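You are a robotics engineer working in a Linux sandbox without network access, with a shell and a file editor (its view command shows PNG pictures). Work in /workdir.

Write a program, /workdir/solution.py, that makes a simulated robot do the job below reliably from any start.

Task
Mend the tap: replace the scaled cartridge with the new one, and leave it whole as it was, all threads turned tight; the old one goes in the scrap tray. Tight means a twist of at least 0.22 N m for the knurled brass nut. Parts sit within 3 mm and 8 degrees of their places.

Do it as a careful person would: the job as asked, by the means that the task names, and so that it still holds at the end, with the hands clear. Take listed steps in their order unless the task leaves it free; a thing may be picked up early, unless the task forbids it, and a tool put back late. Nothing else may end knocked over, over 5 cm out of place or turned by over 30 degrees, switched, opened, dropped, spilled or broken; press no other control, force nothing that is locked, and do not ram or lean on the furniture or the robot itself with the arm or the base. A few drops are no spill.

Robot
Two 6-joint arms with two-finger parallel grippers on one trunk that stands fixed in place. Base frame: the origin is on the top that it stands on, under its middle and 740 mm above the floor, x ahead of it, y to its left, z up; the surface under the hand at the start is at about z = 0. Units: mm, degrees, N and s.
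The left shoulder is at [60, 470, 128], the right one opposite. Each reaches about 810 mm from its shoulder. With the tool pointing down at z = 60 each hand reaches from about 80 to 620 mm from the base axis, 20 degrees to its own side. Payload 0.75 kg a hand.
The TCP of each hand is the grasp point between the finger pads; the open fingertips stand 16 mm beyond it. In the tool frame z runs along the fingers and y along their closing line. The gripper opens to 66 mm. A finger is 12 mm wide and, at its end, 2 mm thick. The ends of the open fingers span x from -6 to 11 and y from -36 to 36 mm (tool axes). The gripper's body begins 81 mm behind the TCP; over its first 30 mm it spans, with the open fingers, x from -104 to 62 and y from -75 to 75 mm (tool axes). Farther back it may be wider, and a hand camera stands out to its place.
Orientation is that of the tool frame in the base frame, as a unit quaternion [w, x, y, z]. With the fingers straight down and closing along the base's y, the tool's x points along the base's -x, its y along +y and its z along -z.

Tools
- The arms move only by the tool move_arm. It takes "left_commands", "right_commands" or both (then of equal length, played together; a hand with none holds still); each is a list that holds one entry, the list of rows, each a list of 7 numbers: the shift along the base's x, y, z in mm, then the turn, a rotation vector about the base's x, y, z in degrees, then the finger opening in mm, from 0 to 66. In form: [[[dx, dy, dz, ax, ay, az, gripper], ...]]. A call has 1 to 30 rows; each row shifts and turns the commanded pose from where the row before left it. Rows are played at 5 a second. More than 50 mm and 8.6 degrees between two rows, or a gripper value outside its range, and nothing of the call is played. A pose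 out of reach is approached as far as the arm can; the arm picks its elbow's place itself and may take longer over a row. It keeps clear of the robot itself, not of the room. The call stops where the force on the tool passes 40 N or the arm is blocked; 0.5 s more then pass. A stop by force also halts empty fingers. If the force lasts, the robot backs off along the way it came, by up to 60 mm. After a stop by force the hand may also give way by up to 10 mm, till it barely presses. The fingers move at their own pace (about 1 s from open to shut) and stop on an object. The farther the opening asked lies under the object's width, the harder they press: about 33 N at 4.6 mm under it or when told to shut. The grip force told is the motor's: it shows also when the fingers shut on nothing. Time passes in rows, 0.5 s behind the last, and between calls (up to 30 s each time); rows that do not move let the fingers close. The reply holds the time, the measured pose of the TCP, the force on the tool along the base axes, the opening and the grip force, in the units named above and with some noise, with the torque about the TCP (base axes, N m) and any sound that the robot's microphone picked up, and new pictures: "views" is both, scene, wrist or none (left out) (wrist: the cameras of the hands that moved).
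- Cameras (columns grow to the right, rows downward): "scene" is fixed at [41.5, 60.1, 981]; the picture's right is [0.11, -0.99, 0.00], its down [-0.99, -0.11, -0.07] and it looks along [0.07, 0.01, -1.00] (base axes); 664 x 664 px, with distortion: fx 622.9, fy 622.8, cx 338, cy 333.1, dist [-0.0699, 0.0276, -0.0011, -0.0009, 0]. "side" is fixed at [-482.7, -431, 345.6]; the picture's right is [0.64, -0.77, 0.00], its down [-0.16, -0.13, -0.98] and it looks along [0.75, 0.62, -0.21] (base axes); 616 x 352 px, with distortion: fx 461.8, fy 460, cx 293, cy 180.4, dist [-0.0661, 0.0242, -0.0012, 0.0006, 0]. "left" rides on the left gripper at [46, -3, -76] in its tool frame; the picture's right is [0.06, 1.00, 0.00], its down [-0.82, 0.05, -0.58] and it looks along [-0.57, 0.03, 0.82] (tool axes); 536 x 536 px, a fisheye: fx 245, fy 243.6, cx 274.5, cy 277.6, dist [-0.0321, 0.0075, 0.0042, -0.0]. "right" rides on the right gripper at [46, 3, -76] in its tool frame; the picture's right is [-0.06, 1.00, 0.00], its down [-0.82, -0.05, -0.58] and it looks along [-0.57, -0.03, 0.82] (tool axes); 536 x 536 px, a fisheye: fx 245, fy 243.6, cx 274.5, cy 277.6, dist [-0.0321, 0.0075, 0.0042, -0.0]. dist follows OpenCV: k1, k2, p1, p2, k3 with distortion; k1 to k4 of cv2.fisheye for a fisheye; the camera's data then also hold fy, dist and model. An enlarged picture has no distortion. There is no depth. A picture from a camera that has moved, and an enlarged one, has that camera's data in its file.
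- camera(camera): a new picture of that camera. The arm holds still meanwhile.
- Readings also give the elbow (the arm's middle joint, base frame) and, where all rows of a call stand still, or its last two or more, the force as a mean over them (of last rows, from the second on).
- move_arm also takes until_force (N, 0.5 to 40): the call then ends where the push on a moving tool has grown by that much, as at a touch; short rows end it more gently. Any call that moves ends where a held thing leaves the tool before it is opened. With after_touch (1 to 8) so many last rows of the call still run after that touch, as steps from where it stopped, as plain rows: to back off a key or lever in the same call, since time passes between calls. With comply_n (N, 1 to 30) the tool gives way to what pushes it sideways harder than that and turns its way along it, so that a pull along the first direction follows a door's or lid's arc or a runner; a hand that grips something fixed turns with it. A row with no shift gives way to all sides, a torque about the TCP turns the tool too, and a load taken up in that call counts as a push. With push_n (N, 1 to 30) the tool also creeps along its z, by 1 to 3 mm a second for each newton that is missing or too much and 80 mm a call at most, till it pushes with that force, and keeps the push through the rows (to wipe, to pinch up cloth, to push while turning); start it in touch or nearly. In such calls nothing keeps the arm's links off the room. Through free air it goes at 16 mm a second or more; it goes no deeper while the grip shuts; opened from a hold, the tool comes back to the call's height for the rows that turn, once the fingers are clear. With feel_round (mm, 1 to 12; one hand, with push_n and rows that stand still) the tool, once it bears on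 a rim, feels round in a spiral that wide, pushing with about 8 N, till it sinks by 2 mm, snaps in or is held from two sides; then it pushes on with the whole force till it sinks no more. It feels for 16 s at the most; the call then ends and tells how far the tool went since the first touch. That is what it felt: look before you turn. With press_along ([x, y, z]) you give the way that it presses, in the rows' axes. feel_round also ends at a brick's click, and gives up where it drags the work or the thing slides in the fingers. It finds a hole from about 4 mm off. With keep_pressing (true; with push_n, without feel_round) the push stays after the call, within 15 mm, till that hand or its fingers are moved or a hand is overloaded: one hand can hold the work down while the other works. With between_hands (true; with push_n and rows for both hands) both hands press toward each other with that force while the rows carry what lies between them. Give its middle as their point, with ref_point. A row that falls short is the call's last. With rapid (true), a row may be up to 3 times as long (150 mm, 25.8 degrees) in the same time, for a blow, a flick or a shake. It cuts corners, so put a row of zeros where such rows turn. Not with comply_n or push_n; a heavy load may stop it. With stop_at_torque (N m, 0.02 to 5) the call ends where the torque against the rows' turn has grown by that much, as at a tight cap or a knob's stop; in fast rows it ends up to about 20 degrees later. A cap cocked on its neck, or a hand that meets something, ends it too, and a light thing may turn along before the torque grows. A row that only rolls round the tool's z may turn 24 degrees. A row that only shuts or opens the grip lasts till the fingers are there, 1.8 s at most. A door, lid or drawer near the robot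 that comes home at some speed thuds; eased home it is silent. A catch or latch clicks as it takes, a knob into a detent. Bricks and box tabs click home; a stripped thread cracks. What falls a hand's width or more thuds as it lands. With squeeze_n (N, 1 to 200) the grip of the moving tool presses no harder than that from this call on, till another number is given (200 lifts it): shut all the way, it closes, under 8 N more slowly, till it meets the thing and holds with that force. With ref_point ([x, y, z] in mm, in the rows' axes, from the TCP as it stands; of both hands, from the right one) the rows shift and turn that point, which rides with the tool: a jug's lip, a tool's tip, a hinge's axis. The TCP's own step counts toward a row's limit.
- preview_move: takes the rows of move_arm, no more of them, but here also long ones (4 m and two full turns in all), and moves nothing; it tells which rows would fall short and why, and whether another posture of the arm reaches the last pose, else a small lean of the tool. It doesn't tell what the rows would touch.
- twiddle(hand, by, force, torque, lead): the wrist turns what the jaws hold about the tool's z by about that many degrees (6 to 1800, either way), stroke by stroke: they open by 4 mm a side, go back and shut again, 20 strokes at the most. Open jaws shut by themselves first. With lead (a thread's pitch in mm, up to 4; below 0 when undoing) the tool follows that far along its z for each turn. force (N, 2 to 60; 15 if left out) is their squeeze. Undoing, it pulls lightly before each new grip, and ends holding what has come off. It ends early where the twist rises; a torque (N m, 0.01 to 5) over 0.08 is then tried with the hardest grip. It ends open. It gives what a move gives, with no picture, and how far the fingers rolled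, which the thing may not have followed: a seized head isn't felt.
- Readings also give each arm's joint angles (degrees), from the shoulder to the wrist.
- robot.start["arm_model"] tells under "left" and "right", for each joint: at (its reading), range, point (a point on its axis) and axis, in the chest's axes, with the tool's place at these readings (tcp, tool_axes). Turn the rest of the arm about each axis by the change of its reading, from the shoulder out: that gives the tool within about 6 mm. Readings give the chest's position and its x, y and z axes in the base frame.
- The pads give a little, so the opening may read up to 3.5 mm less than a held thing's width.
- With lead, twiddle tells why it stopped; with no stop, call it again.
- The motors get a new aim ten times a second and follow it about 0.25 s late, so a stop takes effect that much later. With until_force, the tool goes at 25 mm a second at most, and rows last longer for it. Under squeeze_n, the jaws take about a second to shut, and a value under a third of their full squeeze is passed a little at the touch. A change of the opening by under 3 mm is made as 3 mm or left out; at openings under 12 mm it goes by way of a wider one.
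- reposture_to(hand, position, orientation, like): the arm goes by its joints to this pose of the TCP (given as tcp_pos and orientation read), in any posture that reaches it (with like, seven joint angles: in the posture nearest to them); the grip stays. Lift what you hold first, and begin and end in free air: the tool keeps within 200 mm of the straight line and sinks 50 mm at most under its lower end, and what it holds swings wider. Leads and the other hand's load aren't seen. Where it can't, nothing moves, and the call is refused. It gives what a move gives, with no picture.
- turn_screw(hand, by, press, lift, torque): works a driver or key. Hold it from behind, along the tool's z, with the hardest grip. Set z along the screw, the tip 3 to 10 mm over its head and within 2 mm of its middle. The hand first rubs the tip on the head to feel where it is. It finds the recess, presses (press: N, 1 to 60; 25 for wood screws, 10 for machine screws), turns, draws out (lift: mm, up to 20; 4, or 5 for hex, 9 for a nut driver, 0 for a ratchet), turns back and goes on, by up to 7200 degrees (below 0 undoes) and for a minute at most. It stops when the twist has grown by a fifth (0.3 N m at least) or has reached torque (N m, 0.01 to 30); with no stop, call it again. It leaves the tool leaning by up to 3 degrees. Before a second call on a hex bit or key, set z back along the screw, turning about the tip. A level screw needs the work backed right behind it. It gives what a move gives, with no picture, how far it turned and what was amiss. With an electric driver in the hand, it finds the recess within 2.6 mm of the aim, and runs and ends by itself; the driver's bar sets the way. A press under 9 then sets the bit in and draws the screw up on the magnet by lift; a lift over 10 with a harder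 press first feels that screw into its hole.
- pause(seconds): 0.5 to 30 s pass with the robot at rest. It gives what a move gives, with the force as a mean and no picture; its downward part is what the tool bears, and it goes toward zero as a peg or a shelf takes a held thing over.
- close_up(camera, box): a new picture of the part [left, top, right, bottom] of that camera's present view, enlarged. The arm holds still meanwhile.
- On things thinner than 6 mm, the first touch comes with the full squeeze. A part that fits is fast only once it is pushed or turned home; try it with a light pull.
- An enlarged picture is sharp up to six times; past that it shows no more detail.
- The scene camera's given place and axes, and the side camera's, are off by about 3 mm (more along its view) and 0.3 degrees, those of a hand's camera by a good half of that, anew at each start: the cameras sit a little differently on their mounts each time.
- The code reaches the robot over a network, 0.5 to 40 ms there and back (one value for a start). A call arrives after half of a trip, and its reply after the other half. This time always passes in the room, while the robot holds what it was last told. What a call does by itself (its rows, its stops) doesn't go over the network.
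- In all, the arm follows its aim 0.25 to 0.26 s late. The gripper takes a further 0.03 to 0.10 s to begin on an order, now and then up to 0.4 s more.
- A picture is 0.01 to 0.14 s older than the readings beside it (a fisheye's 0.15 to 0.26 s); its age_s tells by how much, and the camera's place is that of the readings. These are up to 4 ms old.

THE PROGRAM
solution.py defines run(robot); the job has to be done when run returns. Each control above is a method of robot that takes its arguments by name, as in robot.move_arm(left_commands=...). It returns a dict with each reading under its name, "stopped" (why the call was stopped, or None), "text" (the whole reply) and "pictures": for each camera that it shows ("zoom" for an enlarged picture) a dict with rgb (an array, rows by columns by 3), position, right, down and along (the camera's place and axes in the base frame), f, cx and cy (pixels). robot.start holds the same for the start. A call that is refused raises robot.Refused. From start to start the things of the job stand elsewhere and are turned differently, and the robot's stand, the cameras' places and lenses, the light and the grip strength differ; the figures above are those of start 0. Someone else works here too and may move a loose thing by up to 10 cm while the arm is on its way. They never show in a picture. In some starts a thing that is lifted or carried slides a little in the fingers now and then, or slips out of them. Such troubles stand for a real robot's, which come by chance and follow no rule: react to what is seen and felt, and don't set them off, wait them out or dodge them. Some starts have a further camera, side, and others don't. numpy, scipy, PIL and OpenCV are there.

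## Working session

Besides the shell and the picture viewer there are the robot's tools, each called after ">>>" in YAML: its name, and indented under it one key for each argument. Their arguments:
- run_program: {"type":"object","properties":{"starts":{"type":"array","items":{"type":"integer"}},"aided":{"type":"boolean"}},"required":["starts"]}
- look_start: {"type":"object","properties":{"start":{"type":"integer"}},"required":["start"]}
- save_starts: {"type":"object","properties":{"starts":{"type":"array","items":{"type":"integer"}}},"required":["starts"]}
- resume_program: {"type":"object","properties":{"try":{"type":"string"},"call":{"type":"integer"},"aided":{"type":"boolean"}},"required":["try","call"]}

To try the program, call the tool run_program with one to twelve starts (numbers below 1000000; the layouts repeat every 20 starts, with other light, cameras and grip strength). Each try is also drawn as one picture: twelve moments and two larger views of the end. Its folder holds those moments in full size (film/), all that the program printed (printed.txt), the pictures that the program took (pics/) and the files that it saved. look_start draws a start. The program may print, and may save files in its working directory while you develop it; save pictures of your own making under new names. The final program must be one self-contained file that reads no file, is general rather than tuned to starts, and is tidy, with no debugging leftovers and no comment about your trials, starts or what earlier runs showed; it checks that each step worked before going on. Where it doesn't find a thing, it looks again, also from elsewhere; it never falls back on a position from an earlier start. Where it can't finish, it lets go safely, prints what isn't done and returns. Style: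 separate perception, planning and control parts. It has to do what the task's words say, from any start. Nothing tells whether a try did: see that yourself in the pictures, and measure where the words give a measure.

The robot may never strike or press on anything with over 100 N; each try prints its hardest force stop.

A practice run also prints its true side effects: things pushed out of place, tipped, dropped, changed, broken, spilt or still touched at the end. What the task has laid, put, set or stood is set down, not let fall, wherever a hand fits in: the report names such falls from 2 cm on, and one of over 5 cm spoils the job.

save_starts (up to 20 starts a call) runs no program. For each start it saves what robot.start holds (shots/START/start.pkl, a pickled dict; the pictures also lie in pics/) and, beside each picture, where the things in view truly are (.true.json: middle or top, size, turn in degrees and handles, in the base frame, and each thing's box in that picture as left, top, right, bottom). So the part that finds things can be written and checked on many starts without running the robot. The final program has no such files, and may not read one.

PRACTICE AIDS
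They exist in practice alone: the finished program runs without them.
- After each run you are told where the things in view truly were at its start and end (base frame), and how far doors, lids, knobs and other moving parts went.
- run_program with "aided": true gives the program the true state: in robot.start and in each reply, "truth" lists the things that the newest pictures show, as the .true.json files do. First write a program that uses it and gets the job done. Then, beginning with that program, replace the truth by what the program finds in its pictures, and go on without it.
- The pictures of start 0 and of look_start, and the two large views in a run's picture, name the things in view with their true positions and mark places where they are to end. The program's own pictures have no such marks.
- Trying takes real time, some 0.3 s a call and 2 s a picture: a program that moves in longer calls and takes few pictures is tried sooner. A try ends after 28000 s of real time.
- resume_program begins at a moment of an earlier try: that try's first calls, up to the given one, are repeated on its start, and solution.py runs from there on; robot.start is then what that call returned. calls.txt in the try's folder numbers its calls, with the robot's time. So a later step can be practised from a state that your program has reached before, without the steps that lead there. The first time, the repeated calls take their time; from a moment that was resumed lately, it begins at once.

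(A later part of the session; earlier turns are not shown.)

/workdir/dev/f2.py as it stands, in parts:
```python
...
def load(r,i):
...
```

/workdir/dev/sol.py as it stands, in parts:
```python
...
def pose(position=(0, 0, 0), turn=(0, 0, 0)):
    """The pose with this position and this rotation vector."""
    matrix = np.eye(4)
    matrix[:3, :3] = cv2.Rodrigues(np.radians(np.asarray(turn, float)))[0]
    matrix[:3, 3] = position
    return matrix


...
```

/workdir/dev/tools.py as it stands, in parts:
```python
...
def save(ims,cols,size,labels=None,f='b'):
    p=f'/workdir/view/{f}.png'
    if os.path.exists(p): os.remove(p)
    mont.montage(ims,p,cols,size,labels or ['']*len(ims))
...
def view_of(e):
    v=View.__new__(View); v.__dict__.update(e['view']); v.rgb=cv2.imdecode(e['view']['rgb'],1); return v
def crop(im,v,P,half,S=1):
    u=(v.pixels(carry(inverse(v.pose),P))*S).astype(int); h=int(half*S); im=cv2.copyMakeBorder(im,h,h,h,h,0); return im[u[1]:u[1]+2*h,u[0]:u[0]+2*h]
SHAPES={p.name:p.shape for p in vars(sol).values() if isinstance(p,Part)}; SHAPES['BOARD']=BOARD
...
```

>>> run_program:
  starts: [0,2,3,5,7,9,10,13,14,16,17,19]
  aided: true

```text
start 0: the program ran to its end; ended at 143 s after 76 calls; force stops 0; side effects: none; picture: runs/037_start0/film.png
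truly, at the start (base frame, mm): cartridge middle [201.0, -24.0, 43.0], turned 81.0 degrees; chrome dome cover middle [121.0, 50.0, 87.0], turned -180.0 degrees; chrome tap lever middle [121.0, 82.0, 135.0], turned -180.0 degrees; scrap tray top [183.0, -117.0, 4.0], turned -2.0 degrees; tap leaflet middle [416.0, 16.0, 133.0], turned -100.0 degrees; scrap tray middle [183.0, -117.0, 15.0], turned -2.0 degrees
truly, at the end (base frame, mm): cartridge middle [201.0, -24.0, 43.0], turned 81.0 degrees; knurled brass nut middle [121.0, 50.0, 88.0], turned -180.0 degrees; chrome dome cover middle [134.0, 58.0, 121.0], turned 177.0 degrees; chrome tap lever middle [287.0, -71.0, 13.0], turned 177.0 degrees; scaled cartridge middle [121.0, 49.0, 91.0], turned -180.0 degrees; scrap tray top [183.0, -117.0, 4.0], turned -2.0 degrees; scrap tray middle [183.0, -117.0, 15.0], turned -2.0 degrees; tap leaflet middle [416.0, 16.0, 133.0], turned -100.0 degrees
 DROP lever at [186.8 103.7 143.2] tap [120.1  51.6] -> {'name': 'chrome tap lever', 'centre': [287.0, -71.0, 13.0], 'size': [40.0, 104.0, 37.0], 'yaw': 177.0, 'tilt': 174, 'foot_top_z': [-10.0, 37.0]}
 DROP dome cover at [172.7  99.8 169.7] tap [120.1  51.6] -> {'name': 'chrome dome cover', 'centre': [134.0, 58.0, 121.0], 'size': [52.0, 52.0, 58.0], 'yaw': 177.0, 'tilt': 29, 'foot_top_z': [78.0, 164.0]}

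start 2: the program ran to its end; ended at 422 s after 254 calls; force stops 0; side effects: tap cartridge old was dropped, not set down; picture: runs/037_start2/film.png
truly, at the start (base frame, mm): cartridge middle [120.0, -122.0, 43.0], turned -86.0 degrees; chrome dome cover middle [271.0, 50.0, 87.0], turned -180.0 degrees; chrome tap lever middle [271.0, 82.0, 135.0], turned -180.0 degrees; scrap tray top [248.0, -272.0, 4.0], turned -91.0 degrees; scrap tray middle [248.0, -272.0, 15.0], turned -91.0 degrees; tap leaflet middle [577.0, 22.0, 133.0], turned -102.0 degrees
truly, at the end (base frame, mm): cartridge middle [121.0, -124.0, 43.0], turned -86.0 degrees; red clamp ring middle [221.0, 127.0, 4.0], turned -180.0 degrees; knurled brass nut middle [555.0, 325.0, 24.0], turned -167.0 degrees; chrome dome cover middle [404.0, 116.0, 29.0], turned -160.0 degrees; chrome tap lever middle [165.0, 79.0, 13.0], turned 56.0 degrees; scaled cartridge middle [398.0, 187.0, 17.0], turned -35.0 degrees; scrap tray top [248.0, -272.0, 4.0], turned -91.0 degrees; scrap tray middle [248.0, -272.0, 15.0], turned -91.0 degrees
 DROP lever at [218.7 107.3 146. ] tap [272.2  53.3] -> {'name': 'chrome tap lever', 'centre': [165.0, 79.0, 13.0], 'size': [40.0, 104.0, 37.0], 'yaw': 56.0, 'tilt': 174, 'foot_top_z': [-10.0, 37.0]}
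 DROP dome cover at [325.   81.8 186.5] tap [272.2  53.3] -> {'name': 'chrome dome cover', 'centre': [271.0, 50.0, 88.0], 'size': [52.0, 52.0, 58.0], 'yaw': 180.0, 'tilt': 0, 'foot_top_z': [59.0, 117.0]}
 DROP nut at [239.3 125.  130.4] tap [272.2  53.3] -> {'name': 'knurled brass nut', 'centre': [555.0, 325.0, 24.0], 'size': [46.0, 46.0, 32.0], 'yaw': -167.0, 'tilt': 90, 'foot_top_z': [-7.0, 55.0]}
 DROP ring at [239.6 109.8 138.5] tap [272.2  53.3] -> {'name': 'red clamp ring', 'centre': [221.0, 127.0, 4.0], 'size': [34.0, 34.0, 8.0], 'yaw': -180.0, 'tilt': 0, 'foot_top_z': [0.0, 8.0]}
 DROP scaled cartridge at [326.  157.9 181.7] tap [272.2  53.3] -> {'name': 'scaled cartridge', 'centre': [398.0, 187.0, 17.0], 'size': [35.0, 38.0, 86.0], 'yaw': -35.0, 'tilt': 90, 'foot_top_z': [-3.0, 37.0]}
 DROP new cartridge at [153.7 -69.9  95.2] tap [272.2  53.3] -> {'name': 'cartridge', 'centre': [121.0, -124.0, 43.0], 'size': [35.0, 38.0, 86.0], 'yaw': -86.0, 'tilt': 0, 'foot_top_z': [0.0, 86.0]}

start 3: the program ran to its end; ended at 329 s after 196 calls; force stops 0; side effects: none; picture: runs/037_start3/film.png
truly, at the start (base frame, mm): cartridge middle [189.0, -22.0, 43.0], turned 65.0 degrees; chrome dome cover middle [221.0, 100.0, 87.0], turned -180.0 degrees; chrome tap lever middle [221.0, 132.0, 135.0], turned 180.0 degrees; scrap tray top [258.0, -172.0, 4.0], turned -111.0 degrees; tap leaflet middle [522.0, 313.0, 133.0], turned -108.0 degrees; scrap tray middle [258.0, -172.0, 15.0], turned -111.0 degrees
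truly, at the end (base frame, mm): cartridge middle [189.0, -22.0, 43.0], turned 65.0 degrees; red clamp ring middle [377.0, 250.0, 4.0], turned 155.0 degrees; knurled brass nut middle [351.0, 357.0, 16.0], turned -123.0 degrees; chrome dome cover middle [100.0, 106.0, 29.0], turned 6.0 degrees; chrome tap lever middle [34.0, 230.0, 13.0], turned 131.0 degrees; scaled cartridge middle [221.0, 87.0, 112.0], turned 180.0 degrees; scrap tray top [258.0, -172.0, 4.0], turned -111.0 degrees; scrap tray middle [258.0, -172.0, 15.0], turned -111.0 degrees; tap leaflet middle [525.0, 313.0, 133.0], turned -108.0 degrees
 DROP lever at [173.9 140.5 162.9] tap [218.4  98.5] -> {'name': 'chrome tap lever', 'centre': [34.0, 230.0, 13.0], 'size': [40.0, 104.0, 37.0], 'yaw': 131.0, 'tilt': 174, 'foot_top_z': [-10.0, 37.0]}
 DROP dome cover at [133.3 101.5 148.6] tap [218.4  98.5] -> {'name': 'chrome dome cover', 'centre': [100.0, 106.0, 29.0], 'size': [52.0, 52.0, 58.0], 'yaw': 6.0, 'tilt': 180, 'foot_top_z': [0.0, 58.0]}
 DROP nut at [254.1 162.1 157.8] tap [218.4  98.5] -> {'name': 'knurled brass nut', 'centre': [351.0, 357.0, 16.0], 'size': [46.0, 46.0, 32.0], 'yaw': -123.0, 'tilt': 180, 'foot_top_z': [0.0, 32.0]}
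 DROP ring at [258.7 155.9 139.8] tap [218.4  98.5] -> {'name': 'red clamp ring', 'centre': [377.0, 250.0, 4.0], 'size': [34.0, 34.0, 8.0], 'yaw': 155.0, 'tilt': 180, 'foot_top_z': [0.0, 8.0]}
 DROP scaled cartridge at [184.3 158.6 182.8] tap [218.4  98.5] -> {'name': 'scaled cartridge', 'centre': [221.0, 87.0, 112.0], 'size': [35.0, 38.0, 86.0], 'yaw': 180.0, 'tilt': 19, 'foot_top_z': [66.0, 159.0]}

start 5: the program ran to its end; ended at 205 s after 124 calls; force stops 0; side effects: tap lever on the floor; picture: runs/037_start5/film.png
truly, at the start (base frame, mm): cartridge middle [119.0, -29.0, 43.0], turned -45.0 degrees; chrome dome cover middle [271.0, 100.0, 87.0], turned -180.0 degrees; chrome tap lever middle [271.0, 132.0, 135.0], turned 180.0 degrees; scrap tray top [377.0, -146.0, 4.0], turned -125.0 degrees; tap leaflet middle [488.0, 309.0, 133.0], turned -99.0 degrees; scrap tray middle [377.0, -146.0, 15.0], turned -125.0 degrees
truly, at the end (base frame, mm): cartridge middle [119.0, -29.0, 43.0], turned -45.0 degrees; red clamp ring middle [272.0, 100.0, 94.0], turned -179.0 degrees; knurled brass nut middle [253.0, 98.0, 123.0], turned -89.0 degrees; chrome dome cover middle [-20.0, 90.0, 29.0], turned 173.0 degrees; chrome tap lever middle [-376.0, 768.0, -727.0], turned 67.0 degrees; scaled cartridge middle [271.0, 99.0, 91.0], turned 179.0 degrees; scrap tray top [377.0, -146.0, 4.0], turned -125.0 degrees; scrap tray middle [377.0, -146.0, 15.0], turned -125.0 degrees; tap leaflet middle [488.0, 309.0, 133.0], turned -99.0 degrees
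 DROP lever at [201.8 108.8 158.2] tap [271.3 101.6] -> {'name': 'chrome tap lever', 'centre': [-376.0, 768.0, -727.0], 'size': [40.0, 104.0, 37.0], 'yaw': 67.0, 'tilt': 174, 'foot_top_z': [-750.0, -703.0]}
 DROP dome cover at [191.6 101.7 155.1] tap [271.3 101.6] -> {'name': 'chrome dome cover', 'centre': [-20.0, 90.0, 29.0], 'size': [52.0, 52.0, 58.0], 'yaw': 173.0, 'tilt': 0, 'foot_top_z': [0.0, 58.0]}
 DROP nut at [199.1 100.2 131.3] tap [271.3 101.6] -> {'name': 'knurled brass nut', 'centre': [253.0, 98.0, 123.0], 'size': [46.0, 46.0, 32.0], 'yaw': -89.0, 'tilt': 58, 'foot_top_z': [93.0, 152.0]}

start 7: the program ran to its end; ended at 253 s after 136 calls; force stops 0; side effects: none; picture: runs/037_start7/film.png
truly, at the start (base frame, mm): cartridge middle [194.0, -145.0, 43.0], turned 36.0 degrees; chrome dome cover middle [221.0, 0.0, 87.0], turned -180.0 degrees; chrome tap lever middle [221.0, 32.0, 135.0], turned 180.0 degrees; scrap tray top [224.0, -308.0, 4.0], turned -108.0 degrees; tap leaflet middle [441.0, 103.0, 133.0], turned -108.0 degrees; scrap tray middle [224.0, -308.0, 15.0], turned -108.0 degrees
truly, at the end (base frame, mm): cartridge middle [161.0, -138.0, 43.0], turned 41.0 degrees; chrome dome cover middle [221.0, 0.0, 87.0], turned -180.0 degrees; chrome tap lever middle [221.0, 32.0, 137.0], turned 180.0 degrees; scrap tray top [224.0, -308.0, 4.0], turned -108.0 degrees; scrap tray middle [224.0, -308.0, 15.0], turned -108.0 degrees; tap leaflet middle [441.0, 103.0, 133.0], turned -108.0 degrees
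 DROP lever at [183.1  48.2 157.4] tap [220.9   2.3] -> {'name': 'chrome tap lever', 'centre': [221.0, 32.0, 137.0], 'size': [40.0, 104.0, 37.0], 'yaw': 180.0, 'tilt': 0, 'foot_top_z': [118.0, 155.0]}
 DROP dome cover at [222.5   0.2 166.2] tap [220.9   2.3] -> {'name': 'chrome dome cover', 'centre': [221.0, 0.0, 87.0], 'size': [52.0, 52.0, 58.0], 'yaw': -180.0, 'tilt': 0, 'foot_top_z': [58.0, 116.0]}
 DROP nut at [221.2   1.6 166.9] tap [220.9   2.3] -> None
 DROP ring at [222.4   2.1 166.7] tap [220.9   2.3] -> None
 DROP scaled cartridge at [222.8   0.2 165.8] tap [220.9   2.3] -> None
 DROP new cartridge at [ 191.6 -145.6   93.9] tap [220.9   2.3] -> {'name': 'cartridge', 'centre': [161.0, -138.0, 43.0], 'size': [35.0, 38.0, 86.0], 'yaw': 41.0, 'tilt': 0, 'foot_top_z': [0.0, 86.0]}

start 9: the program ran to its end; ended at 461 s after 283 calls; force stops 0; side effects: none; picture: runs/037_start9/film.png
truly, at the start (base frame, mm): cartridge middle [207.0, 20.0, 43.0], turned 7.0 degrees; chrome dome cover middle [271.0, 100.0, 87.0], turned -180.0 degrees; chrome tap lever middle [271.0, 132.0, 135.0], turned 180.0 degrees; scrap tray top [349.0, -110.0, 4.0], turned 83.0 degrees; scrap tray middle [349.0, -110.0, 15.0], turned 83.0 degrees; tap leaflet middle [609.0, 193.0, 133.0], turned -96.0 degrees
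truly, at the end (base frame, mm): cartridge middle [162.0, 14.0, 17.0], turned 125.0 degrees; red clamp ring middle [322.0, 302.0, 4.0], turned -149.0 degrees; knurled brass nut middle [150.0, 221.0, 16.0], turned -71.0 degrees; chrome dome cover middle [121.0, 103.0, 29.0], turned 157.0 degrees; chrome tap lever middle [352.0, 166.0, 17.0], turned 131.0 degrees; scaled cartridge middle [438.0, 268.0, 43.0], turned -149.0 degrees; scrap tray top [349.0, -110.0, 4.0], turned 83.0 degrees; scrap tray middle [349.0, -110.0, 15.0], turned 83.0 degrees
 DROP lever at [205.2 105.8 163.4] tap [269.5  95.5] -> {'name': 'chrome tap lever', 'centre': [352.0, 166.0, 17.0], 'size': [40.0, 104.0, 37.0], 'yaw': 131.0, 'tilt': 170, 'foot_top_z': [-10.0, 44.0]}
 DROP dome cover at [209.   98.2 192. ] tap [269.5  95.5] -> {'name': 'chrome dome cover', 'centre': [271.0, 100.0, 88.0], 'size': [52.0, 52.0, 58.0], 'yaw': 176.0, 'tilt': 0, 'foot_top_z': [59.0, 117.0]}
 DROP nut at [207.5 166.9 124.3] tap [269.5  95.5] -> {'name': 'knurled brass nut', 'centre': [150.0, 221.0, 16.0], 'size': [46.0, 46.0, 32.0], 'yaw': -71.0, 'tilt': 0, 'foot_top_z': [0.0, 32.0]}
 DROP ring at [282.  151.3 168.4] tap [269.5  95.5] -> {'name': 'red clamp ring', 'centre': [271.0, 100.0, 94.0], 'size': [34.0, 34.0, 8.0], 'yaw': -180.0, 'tilt': 0, 'foot_top_z': [90.0, 98.0]}
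 DROP scaled cartridge at [316.1 141.1 179.8] tap [269.5  95.5] -> {'name': 'scaled cartridge', 'centre': [271.0, 99.0, 91.0], 'size': [35.0, 38.0, 86.0], 'yaw': -179.0, 'tilt': 0, 'foot_top_z': [48.0, 134.0]}
 DROP new cartridge at [270.3  95.  182.9] tap [269.5  95.5] -> {'name': 'cartridge', 'centre': [162.0, 14.0, 17.0], 'size': [35.0, 38.0, 86.0], 'yaw': 125.0, 'tilt': 90, 'foot_top_z': [-2.0, 37.0]}

start 10: the program ran to its end; ended at 432 s after 267 calls; force stops 0; side effects: none; picture: runs/037_start10/film.png
truly, at the start (base frame, mm): cartridge middle [302.0, 137.0, 43.0], turned 23.0 degrees; chrome dome cover middle [171.0, 100.0, 87.0], turned -180.0 degrees; chrome tap lever middle [171.0, 132.0, 135.0], turned 180.0 degrees; scrap tray top [116.0, -171.0, 4.0], turned 125.0 degrees; tap leaflet middle [464.0, 115.0, 133.0], turned -90.0 degrees
truly, at the end (base frame, mm): cartridge middle [280.0, 65.0, 19.0], turned 29.0 degrees; knurled brass nut middle [262.0, 274.0, 16.0], turned -179.0 degrees; chrome dome cover middle [77.0, 212.0, 27.0], turned -154.0 degrees; chrome tap lever middle [28.0, 273.0, 16.0], turned -114.0 degrees; scaled cartridge middle [65.0, 100.0, 43.0], turned -180.0 degrees; scrap tray top [116.0, -171.0, 4.0], turned 125.0 degrees; tap leaflet middle [467.0, 115.0, 133.0], turned -91.0 degrees; scrap tray middle [116.0, -171.0, 15.0], turned 125.0 degrees
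 DROP lever at [ 99.2 139.9 153.2] tap [166.1  97.6] -> {'name': 'chrome tap lever', 'centre': [28.0, 273.0, 16.0], 'size': [40.0, 104.0, 37.0], 'yaw': -114.0, 'tilt': 88, 'foot_top_z': [-11.0, 43.0]}
 DROP dome cover at [218.6 163.1 161.9] tap [166.1  97.6] -> {'name': 'chrome dome cover', 'centre': [77.0, 212.0, 27.0], 'size': [52.0, 52.0, 58.0], 'yaw': -154.0, 'tilt': 90, 'foot_top_z': [-10.0, 64.0]}
 DROP nut at [220.7 163.9 132.4] tap [166.1  97.6] -> {'name': 'knurled brass nut', 'centre': [262.0, 274.0, 16.0], 'size': [46.0, 46.0, 32.0], 'yaw': -179.0, 'tilt': 180, 'foot_top_z': [0.0, 32.0]}
 DROP ring at [192.6 150.  165.5] tap [166.1  97.6] -> {'name': 'red clamp ring', 'centre': [172.0, 101.0, 94.0], 'size': [34.0, 34.0, 8.0], 'yaw': 178.0, 'tilt': 0, 'foot_top_z': [90.0, 98.0]}
 DROP scaled cartridge at [ 95.5 100.2 179.3] tap [166.1  97.6] -> {'name': 'scaled cartridge', 'centre': [171.0, 100.0, 100.0], 'size': [35.0, 38.0, 86.0], 'yaw': 170.0, 'tilt': 3, 'foot_top_z': [56.0, 144.0]}
 DROP new cartridge at [186.4 100.6 180.1] tap [166.1  97.6] -> {'name': 'cartridge', 'centre': [280.0, 65.0, 19.0], 'size': [35.0, 38.0, 86.0], 'yaw': 29.0, 'tilt': 90, 'foot_top_z': [-3.0, 41.0]}

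start 13: the program ran to its end; ended at 217 s after 132 calls; force stops 0; side effects: tap cover on the floor; picture: runs/037_start13/film.png
truly, at the start (base frame, mm): cartridge middle [174.0, 118.0, 43.0], turned 171.0 degrees; chrome dome cover middle [271.0, 100.0, 87.0], turned -180.0 degrees; chrome tap lever middle [271.0, 132.0, 135.0], turned -180.0 degrees; scrap tray top [288.0, -104.0, 4.0], turned 24.0 degrees; scrap tray middle [288.0, -104.0, 15.0], turned 24.0 degrees; tap leaflet middle [507.0, 155.0, 133.0], turned -90.0 degrees
truly, at the end (base frame, mm): cartridge middle [109.0, 98.0, 17.0], turned 99.0 degrees; red clamp ring middle [271.0, 99.0, 94.0], turned 172.0 degrees; knurled brass nut middle [272.0, 97.0, 96.0], turned -58.0 degrees; chrome dome cover middle [-873.0, 27.0, -713.0], turned -131.0 degrees; chrome tap lever middle [200.0, 181.0, 13.0], turned -94.0 degrees; scaled cartridge middle [271.0, 98.0, 91.0], turned 177.0 degrees; scrap tray top [288.0, -104.0, 4.0], turned 24.0 degrees; tap leaflet middle [508.0, 155.0, 133.0], turned -90.0 degrees; scrap tray middle [288.0, -104.0, 15.0], turned 24.0 degrees
 DROP lever at [224.6 152.1 148.9] tap [271.6  95.1] -> {'name': 'chrome tap lever', 'centre': [200.0, 181.0, 13.0], 'size': [40.0, 104.0, 37.0], 'yaw': -94.0, 'tilt': 174, 'foot_top_z': [-10.0, 37.0]}
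 DROP dome cover at [291.3 173.2 159.1] tap [271.6  95.1] -> {'name': 'chrome dome cover', 'centre': [-873.0, 27.0, -713.0], 'size': [52.0, 52.0, 58.0], 'yaw': -131.0, 'tilt': 90, 'foot_top_z': [-749.0, -677.0]}
 DROP nut at [282.1 155.  175.8] tap [271.6  95.1] -> {'name': 'knurled brass nut', 'centre': [272.0, 97.0, 96.0], 'size': [46.0, 46.0, 32.0], 'yaw': -58.0, 'tilt': 12, 'foot_top_z': [75.0, 116.0]}

start 14: the program ran to its end; ended at 449 s after 243 calls; force stops 0; side effects: tap cartridge old was dropped, not set down; picture: runs/037_start14/film.png
truly, at the start (base frame, mm): cartridge middle [385.0, -82.0, 43.0], turned -154.0 degrees; chrome dome cover middle [271.0, 0.0, 87.0], turned -180.0 degrees; chrome tap lever middle [271.0, 32.0, 135.0], turned 180.0 degrees; scrap tray top [249.0, -162.0, 4.0], turned 5.0 degrees; scrap tray middle [249.0, -162.0, 15.0], turned 5.0 degrees; tap leaflet middle [528.0, 210.0, 133.0], turned -88.0 degrees
truly, at the end (base frame, mm): cartridge middle [393.0, -76.0, 17.0], turned -115.0 degrees; red clamp ring middle [71.0, 69.0, 4.0], turned 128.0 degrees; knurled brass nut middle [87.0, 13.0, 16.0], turned 123.0 degrees; chrome dome cover middle [136.0, -126.0, 27.0], turned -47.0 degrees; chrome tap lever middle [41.0, 94.0, 13.0], turned -10.0 degrees; scaled cartridge middle [93.0, 98.0, 18.0], turned -158.0 degrees; scrap tray top [249.0, -162.0, 4.0], turned 5.0 degrees; scrap tray middle [249.0, -162.0, 15.0], turned 5.0 degrees; tap leaflet middle [528.0, 210.0, 133.0], turned -88.0 degrees
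 DROP lever at [230.4  40.3 164.9] tap [268.9  -4.4] -> {'name': 'chrome tap lever', 'centre': [55.0, 87.0, 18.0], 'size': [40.0, 104.0, 37.0], 'yaw': -8.0, 'tilt': 124, 'foot_top_z': [-10.0, 45.0]}
 DROP dome cover at [221.8  85.8 139.8] tap [268.9  -4.4] -> {'name': 'chrome dome cover', 'centre': [76.0, -37.0, 26.0], 'size': [52.0, 52.0, 58.0], 'yaw': 127.0, 'tilt': 90, 'foot_top_z': [-10.0, 62.0]}
 DROP nut at [234.5  63.7 133.3] tap [268.9  -4.4] -> {'name': 'knurled brass nut', 'centre': [87.0, 13.0, 16.0], 'size': [46.0, 46.0, 32.0], 'yaw': 123.0, 'tilt': 180, 'foot_top_z': [0.0, 32.0]}
 DROP ring at [223.5  82.9 120. ] tap [268.9  -4.4] -> {'name': 'red clamp ring', 'centre': [75.0, 70.0, 4.0], 'size': [34.0, 34.0, 8.0], 'yaw': 128.0, 'tilt': 0, 'foot_top_z': [0.0, 8.0]}
 DROP scaled cartridge at [232.8  54.8 180.2] tap [268.9  -4.4] -> {'name': 'scaled cartridge', 'centre': [93.0, 98.0, 18.0], 'size': [35.0, 38.0, 86.0], 'yaw': -158.0, 'tilt': 90, 'foot_top_z': [-6.0, 42.0]}
 DROP new cartridge at [284.4 -15.4 180.3] tap [268.9  -4.4] -> {'name': 'cartridge', 'centre': [393.0, -76.0, 17.0], 'size': [35.0, 38.0, 86.0], 'yaw': -115.0, 'tilt': 90, 'foot_top_z': [-9.0, 42.0]}

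start 16: the program ran to its end; ended at 258 s after 151 calls; force stops 0; side effects: none; picture: runs/037_start16/film.png
truly, at the start (base frame, mm): cartridge middle [332.0, -26.0, 43.0], turned -69.0 degrees; chrome dome cover middle [271.0, 50.0, 87.0], turned -180.0 degrees; chrome tap lever middle [271.0, 82.0, 135.0], turned -180.0 degrees; scrap tray top [190.0, -223.0, 4.0], turned -89.0 degrees; scrap tray middle [190.0, -223.0, 15.0], turned -89.0 degrees; tap leaflet middle [655.0, 32.0, 133.0], turned -86.0 degrees
truly, at the end (base frame, mm): cartridge middle [332.0, -26.0, 43.0], turned -69.0 degrees; red clamp ring middle [270.0, 51.0, 94.0], turned 178.0 degrees; knurled brass nut middle [273.0, 41.0, 117.0], turned -83.0 degrees; chrome dome cover middle [453.0, 61.0, 27.0], turned 48.0 degrees; chrome tap lever middle [116.0, 162.0, 18.0], turned 167.0 degrees; scaled cartridge middle [271.0, 49.0, 91.0], turned 179.0 degrees; scrap tray top [190.0, -223.0, 4.0], turned -89.0 degrees; scrap tray middle [190.0, -223.0, 15.0], turned -89.0 degrees; tap leaflet middle [655.0, 32.0, 133.0], turned -86.0 degrees
 DROP lever at [214.5 105.5 152.7] tap [268.4  47. ] -> {'name': 'chrome tap lever', 'centre': [116.0, 162.0, 18.0], 'size': [40.0, 104.0, 37.0], 'yaw': 167.0, 'tilt': 0, 'foot_top_z': [0.0, 37.0]}
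 DROP dome cover at [340.4  86.9 157.8] tap [268.4  47. ] -> {'name': 'chrome dome cover', 'centre': [431.0, 37.0, 27.0], 'size': [52.0, 52.0, 58.0], 'yaw': 48.0, 'tilt': 90, 'foot_top_z': [-8.0, 62.0]}
 DROP nut at [272.   45.1 178. ] tap [268.4  47. ] -> {'name': 'knurled brass nut', 'centre': [273.0, 41.0, 117.0], 'size': [46.0, 46.0, 32.0], 'yaw': -83.0, 'tilt': 39, 'foot_top_z': [88.0, 146.0]}

start 17: the program ran to its end; ended at 232 s after 136 calls; force stops 0; side effects: none; picture: runs/037_start17/film.png
truly, at the start (base frame, mm): cartridge middle [45.0, 216.0, 43.0], turned 125.0 degrees; chrome dome cover middle [121.0, 100.0, 87.0], turned -180.0 degrees; chrome tap lever middle [121.0, 132.0, 135.0], turned 180.0 degrees; scrap tray top [46.0, -159.0, 4.0], turned -62.0 degrees; tap leaflet middle [501.0, 192.0, 133.0], turned -85.0 degrees
truly, at the end (base frame, mm): cartridge middle [45.0, 216.0, 43.0], turned 125.0 degrees; red clamp ring middle [121.0, 100.0, 94.0], turned -178.0 degrees; knurled brass nut middle [123.0, 97.0, 96.0], turned -68.0 degrees; chrome dome cover middle [282.0, -4.0, 27.0], turned 151.0 degrees; chrome tap lever middle [347.0, 221.0, 13.0], turned 57.0 degrees; scaled cartridge middle [121.0, 99.0, 91.0], turned 179.0 degrees; scrap tray top [46.0, -159.0, 4.0], turned -62.0 degrees; scrap tray middle [46.0, -159.0, 15.0], turned -62.0 degrees; tap leaflet middle [501.0, 192.0, 133.0], turned -85.0 degrees
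 DROP lever at [211.7 101.2 132.5] tap [124.5 101.9] -> {'name': 'chrome tap lever', 'centre': [347.0, 221.0, 13.0], 'size': [40.0, 104.0, 37.0], 'yaw': 57.0, 'tilt': 174, 'foot_top_z': [-10.0, 37.0]}
 DROP dome cover at [205.2 102.  152.2] tap [124.5 101.9] -> {'name': 'chrome dome cover', 'centre': [282.0, -4.0, 27.0], 'size': [52.0, 52.0, 58.0], 'yaw': 151.0, 'tilt': 90, 'foot_top_z': [1.0, 53.0]}
 DROP nut at [187.2 106.2 169.4] tap [124.5 101.9] -> {'name': 'knurled brass nut', 'centre': [123.0, 97.0, 96.0], 'size': [46.0, 46.0, 32.0], 'yaw': -68.0, 'tilt': 12, 'foot_top_z': [75.0, 116.0]}

start 19: the program ran to its end; ended at 110 s after 67 calls; force stops 0; side effects: none; picture: runs/037_start19/film.png
truly, at the start (base frame, mm): cartridge middle [330.0, 35.0, 43.0], turned 45.0 degrees; chrome dome cover middle [221.0, 100.0, 87.0], turned -180.0 degrees; chrome tap lever middle [221.0, 132.0, 135.0], turned 180.0 degrees; scrap tray top [274.0, -94.0, 4.0], turned 179.0 degrees; tap leaflet middle [528.0, 119.0, 133.0], turned -108.0 degrees; scrap tray middle [274.0, -94.0, 15.0], turned 179.0 degrees
truly, at the end (base frame, mm): cartridge middle [299.0, 13.0, 43.0], turned 6.0 degrees; knurled brass nut middle [221.0, 100.0, 88.0], turned -180.0 degrees; chrome dome cover middle [205.0, 102.0, 120.0], turned -180.0 degrees; chrome tap lever middle [367.0, 9.0, 13.0], turned -178.0 degrees; scaled cartridge middle [221.0, 99.0, 91.0], turned -180.0 degrees; scrap tray top [274.0, -94.0, 4.0], turned 179.0 degrees; scrap tray middle [274.0, -94.0, 15.0], turned 179.0 degrees; tap leaflet middle [535.0, 117.0, 133.0], turned -106.0 degrees
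 DROP lever at [289.4 146.8 128.4] tap [218.5  95.9] -> {'name': 'chrome tap lever', 'centre': [367.0, 9.0, 13.0], 'size': [40.0, 104.0, 37.0], 'yaw': -178.0, 'tilt': 174, 'foot_top_z': [-10.0, 37.0]}
 DROP dome cover at [145.9 108.2 171.1] tap [218.5  95.9] -> {'name': 'chrome dome cover', 'centre': [205.0, 102.0, 120.0], 'size': [52.0, 52.0, 58.0], 'yaw': -180.0, 'tilt': 31, 'foot_top_z': [81.0, 160.0]}
```

```bash
cd /workdir; cat > dev/dr.py <<'E'
from tools import *
def drops(pat='037'):
    out=[]
    for d in sorted(glob.glob(f'/workdir/runs/{pat}*')):
        for e in pickle.load(open(d+'/drops.pkl','rb')):
            e['run']=d.split('start')[-1]; out.append(e)
    return out
def vw(d): return view_of({'view':d})
def bgr(v,g=.75): return (255*(v.rgb[...,::-1]/255.)**g).astype(np.uint8)
E
cd dev; python - <<'E'
from dr import *
D=drops(); print(len(D))
for name,f in (('lever','b'),('dome cover','c')):
    ims=[];lab=[]
    for i,e in enumerate(D):
        if e['part']==name and e['truth']['tilt']>5 and len(e['views'])>1 and len(ims)<24:
            c=np.array(e['truth']['centre'])
            ims.append(bgr(vw(e['zoom']))); lab.append(f"{i} t{e['truth']['tilt']}")
            for d in e['views'][:2]:
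                v=vw(d); ims.append(crop(bgr(v),v,c,110)); lab.append('')
    save(ims,6,230,lab,f)
E
```

```text
46Traceback (most recent call last):
  File "<stdin>", line 11, in <module>
  File "/workdir/dev/tools.py", line 15, in save
    mont.montage(ims,p,cols,size,labels or ['']*len(ims))
    ~~~~~~~~~~~~^^^^^^^^^^^^^^^^^^^^^^^^^^^^^^^^^^^^^^^^^
  File "/workdir/mont.py", line 6, in montage
    s=size/max(im.shape[:2]); im=cv2.resize(im,None,fx=s,fy=s,interpolation=cv2.INTER_AREA if s<1 else cv2.INTER_CUBIC)
                                 ~~~~~~~~~~^^^^^^^^^^^^^^^^^^^^^^^^^^^^^^^^^^^^^^^^^^^^^^^^^^^^^^^^^^^^^^^^^^^^^^^^^^^^
cv2.error: OpenCV(4.12.0) /io/opencv/modules/imgproc/src/resize.cpp:4208: error: (-215:Assertion failed) !ssize.empty() in function 'resize'
```

View /workdir/view/b.png

```text
The path /workdir/view/b.png does not exist. Please provide a valid path.
```

View /workdir/view/c.png

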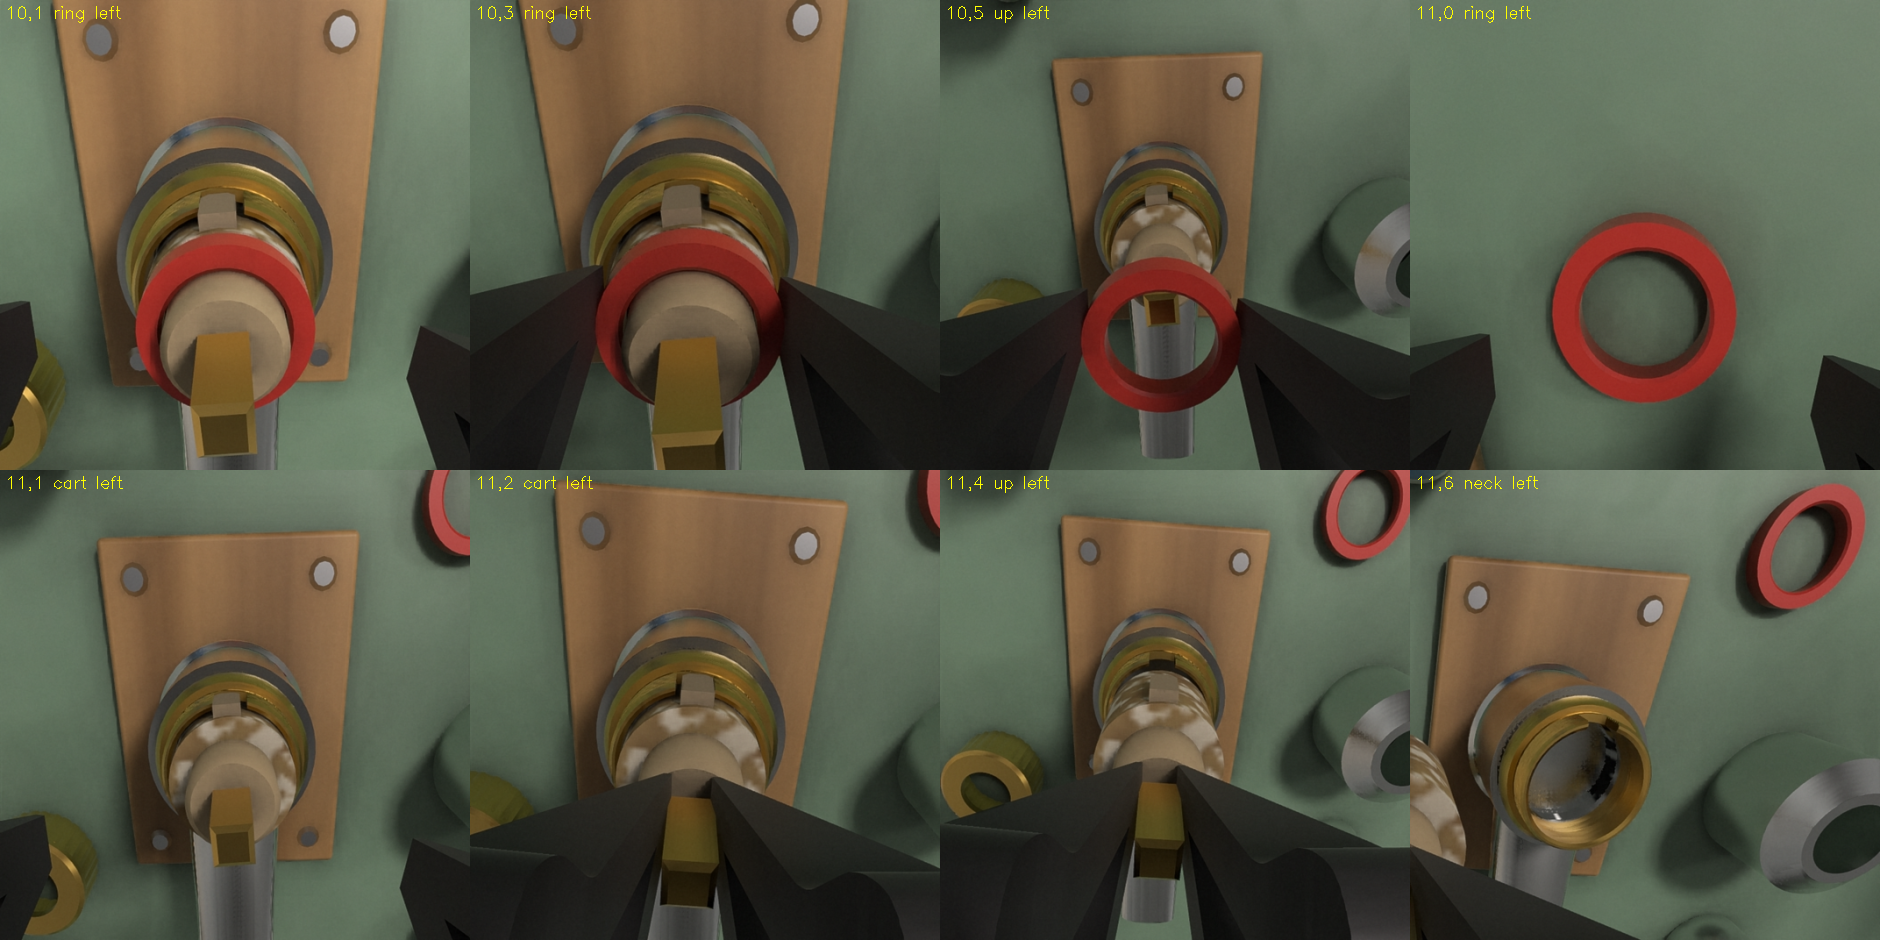

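```bash
cd /workdir/dev; sed -i 's/u=(v.pixels(carry(inverse(v.pose),P))\*S).astype(int);/u=np.clip(v.pixels(carry(inverse(v.pose),P))*S,0,im.shape[0]).astype(int);/' tools.py; python - <<'E'
from dr import *
D=drops(); print(len(D))
for name,f in (('lever','b'),('dome cover','c')):
    ims=[];lab=[]
    for i,e in enumerate(D):
        if e['part']==name and e['truth']['tilt']>5 and len(e['views'])>1 and len(ims)<24:
            c=np.array(e['truth']['centre'])
            ims.append(bgr(vw(e['zoom']))); lab.append(f"{i} t{e['truth']['tilt']}")
            for d in e['views'][:2]:
                v=vw(d); ims.append(crop(bgr(v),v,c,130)); lab.append('')
    save(ims,6,230,lab,f)
E
```

```text
46
```

View /workdir/view/b.png

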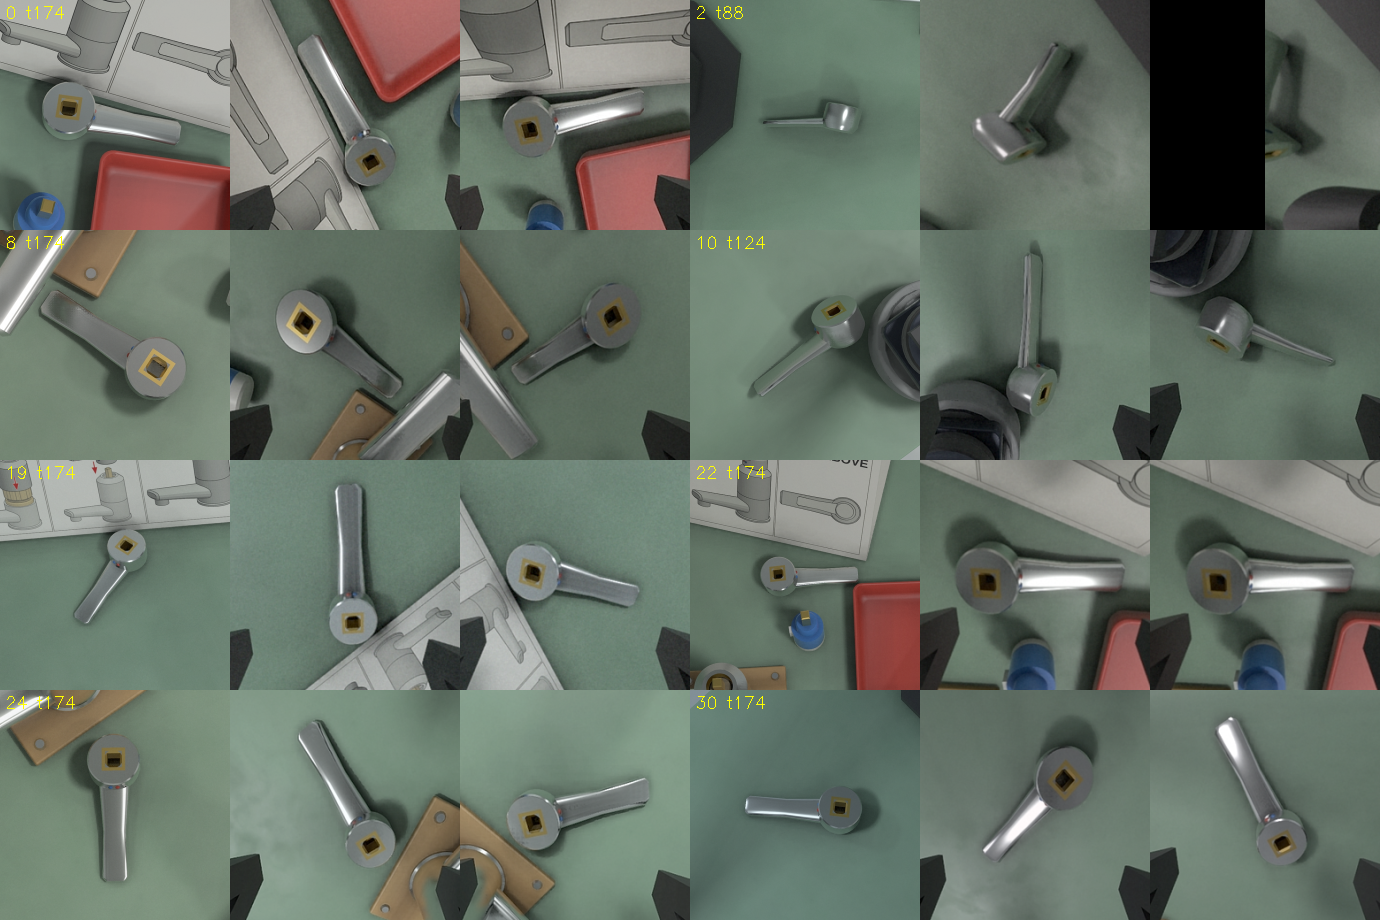

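View /workdir/view/c.png

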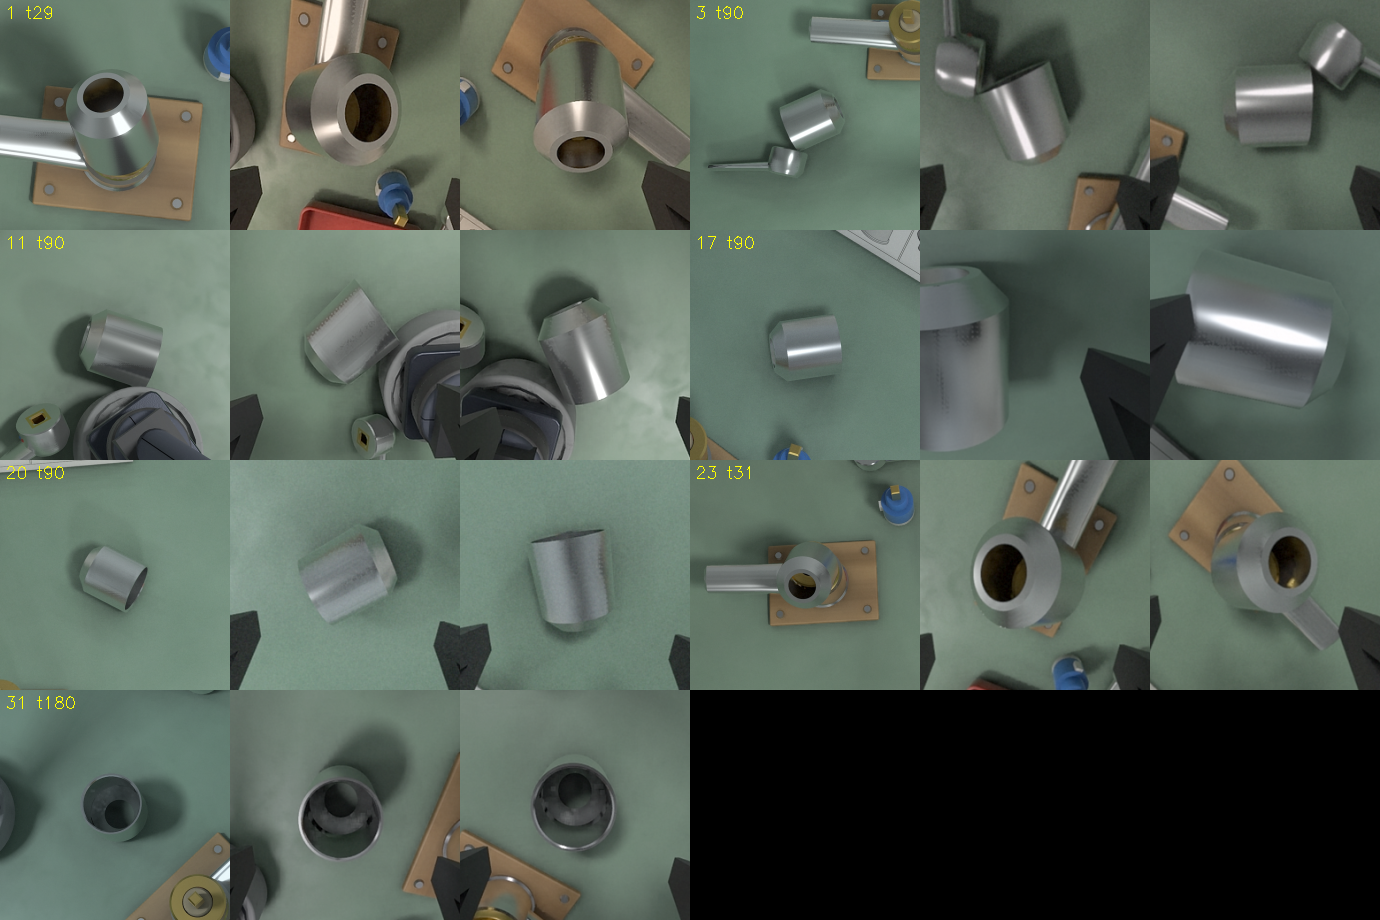

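```bash
cd /workdir/dev; python - <<'E'
from dr import *
D=drops()
ims=[];lab=[]
for i,e in enumerate(D):
    if e['part'] in('nut','new cartridge','scaled cartridge') and e['truth']['tilt']>5 and len(e['views'])>0 and len(ims)<32:
        c=np.array(e['truth']['centre'])
        ims.append(crop(bgr(vw(e['zoom'])),vw(e['zoom']),c,230)); lab.append(f"{i} t{e['truth']['tilt']}")
        v=vw(e['views'][0]); ims.append(crop(bgr(v),v,c,130)); lab.append('')
save(ims,8,200,lab,'b')
for i,e in enumerate(D): print(i,e['run'],e['part'],e['truth']['centre'],e['truth']['tilt'],len(e['views']),end=' | ')
E
```

```text
0 0 lever [287.0, -71.0, 13.0] 174 3 | 1 0 dome cover [134.0, 58.0, 121.0] 29 3 | 2 10 lever [28.0, 273.0, 16.0] 88 3 | 3 10 dome cover [77.0, 212.0, 27.0] 90 3 | 4 10 nut [262.0, 274.0, 16.0] 180 3 | 5 10 ring [172.0, 101.0, 94.0] 0 3 | 6 10 scaled cartridge [171.0, 100.0, 100.0] 3 3 | 7 10 new cartridge [280.0, 65.0, 19.0] 90 3 | 8 13 lever [200.0, 181.0, 13.0] 174 3 | 9 13 nut [272.0, 97.0, 96.0] 12 3 | 10 14 lever [55.0, 87.0, 18.0] 124 3 | 11 14 dome cover [76.0, -37.0, 26.0] 90 3 | 12 14 nut [87.0, 13.0, 16.0] 180 3 | 13 14 ring [75.0, 70.0, 4.0] 0 3 | 14 14 scaled cartridge [93.0, 98.0, 18.0] 90 3 | 15 14 new cartridge [393.0, -76.0, 17.0] 90 3 | 16 16 lever [116.0, 162.0, 18.0] 0 3 | 17 16 dome cover [453.0, 61.0, 27.0] 90 3 | 18 16 nut [273.0, 41.0, 117.0] 39 3 | 19 17 lever [347.0, 221.0, 13.0] 174 3 | 20 17 dome cover [282.0, -4.0, 27.0] 90 3 | 21 17 nut [123.0, 97.0, 96.0] 12 3 | 22 19 lever [367.0, 9.0, 13.0] 174 3 | 23 19 dome cover [205.0, 102.0, 120.0] 31 3 | 24 2 lever [165.0, 79.0, 13.0] 174 3 | 25 2 dome cover [271.0, 50.0, 88.0] 0 3 | 26 2 nut [555.0, 325.0, 24.0] 90 3 | 27 2 ring [221.0, 127.0, 4.0] 0 3 | 28 2 scaled cartridge [398.0, 187.0, 17.0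] 90 3 | 29 2 new cartridge [121.0, -124.0, 43.0] 0 3 | 30 3 lever [34.0, 230.0, 13.0] 174 3 | 31 3 dome cover [100.0, 106.0, 29.0] 180 3 | 32 3 nut [351.0, 357.0, 16.0] 180 3 | 33 3 ring [377.0, 250.0, 4.0] 180 3 | 34 3 scaled cartridge [221.0, 87.0, 112.0] 19 3 | 35 5 dome cover [-20.0, 90.0, 29.0] 0 3 | 36 5 nut [253.0, 98.0, 123.0] 58 3 | 37 7 lever [221.0, 32.0, 137.0] 0 3 | 38 7 dome cover [221.0, 0.0, 87.0] 0 3 | 39 7 new cartridge [161.0, -138.0, 43.0] 0 3 | 40 9 lever [352.0, 166.0, 17.0] 170 3 | 41 9 dome cover [271.0, 100.0, 88.0] 0 3 | 42 9 nut [150.0, 221.0, 16.0] 0 3 | 43 9 ring [271.0, 100.0, 94.0] 0 3 | 44 9 scaled cartridge [271.0, 99.0, 91.0] 0 3 | 45 9 new cartridge [162.0, 14.0, 17.0] 90 3 | 
```

View /workdir/view/b.png

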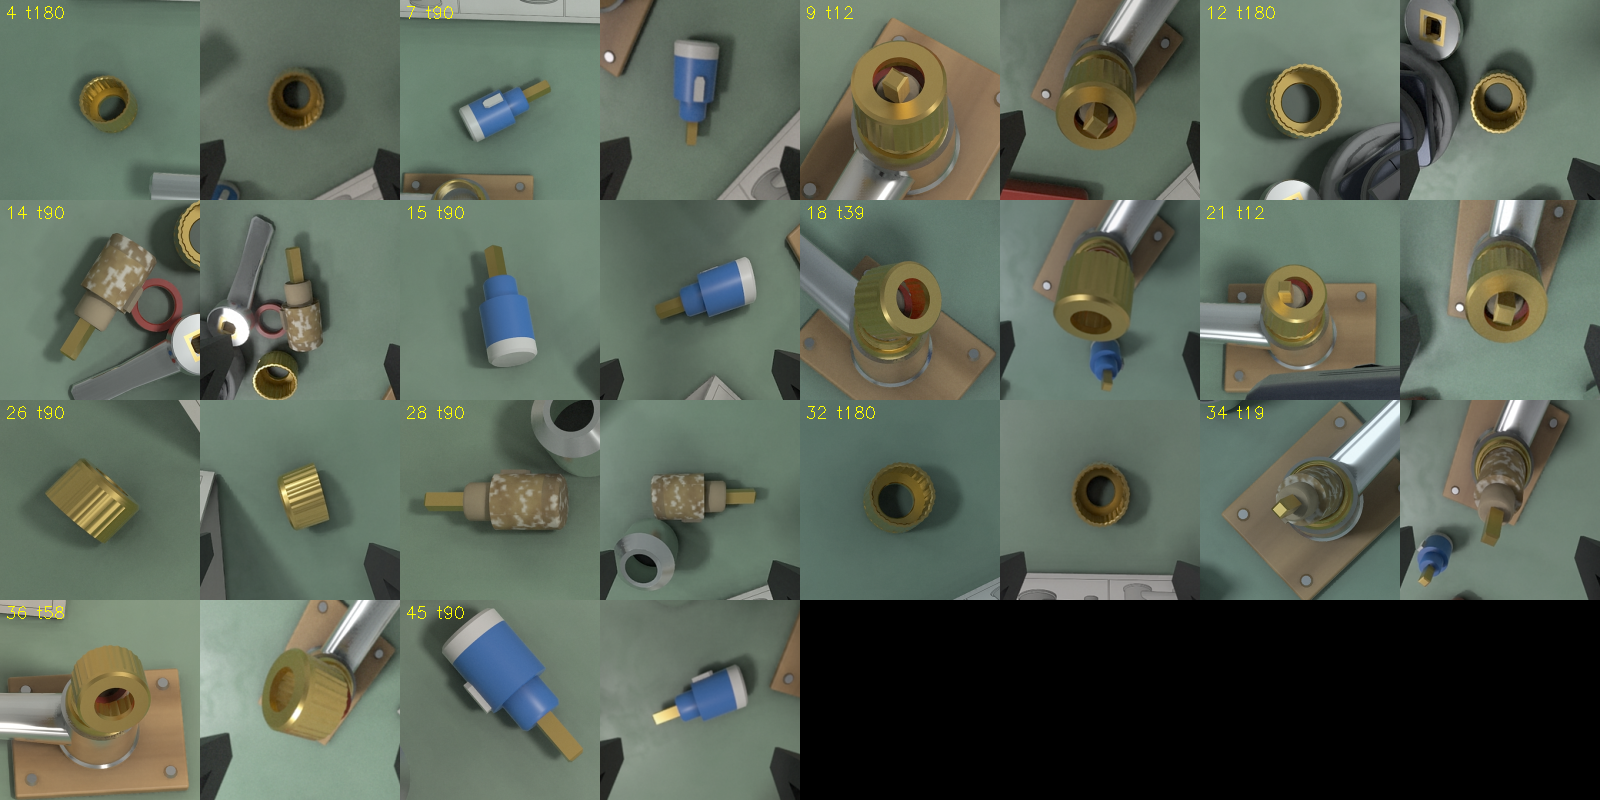

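```bash
cd /workdir/dev; python - <<'E'
from dr import *
D=drops()
ims=[];lab=[]
for i,k in ((2,'z'),(10,0),(24,'z'),(45,'z'),(26,0),(31,0)):
    e=D[i]; v=vw(e['zoom'] if k=='z' else e['views'][k]); c=np.array(e['truth']['centre'])
    d=np.linalg.norm(v.pose[:3,3]-c); s=v.focal[0]/d
    ims.append(crop(bgr(v),v,c,int(60*s))); lab.append(f"{i} {s:.2f}px/mm 120mm")
save(ims,3,480,lab,'b')
E
```

```text
(no output)
```

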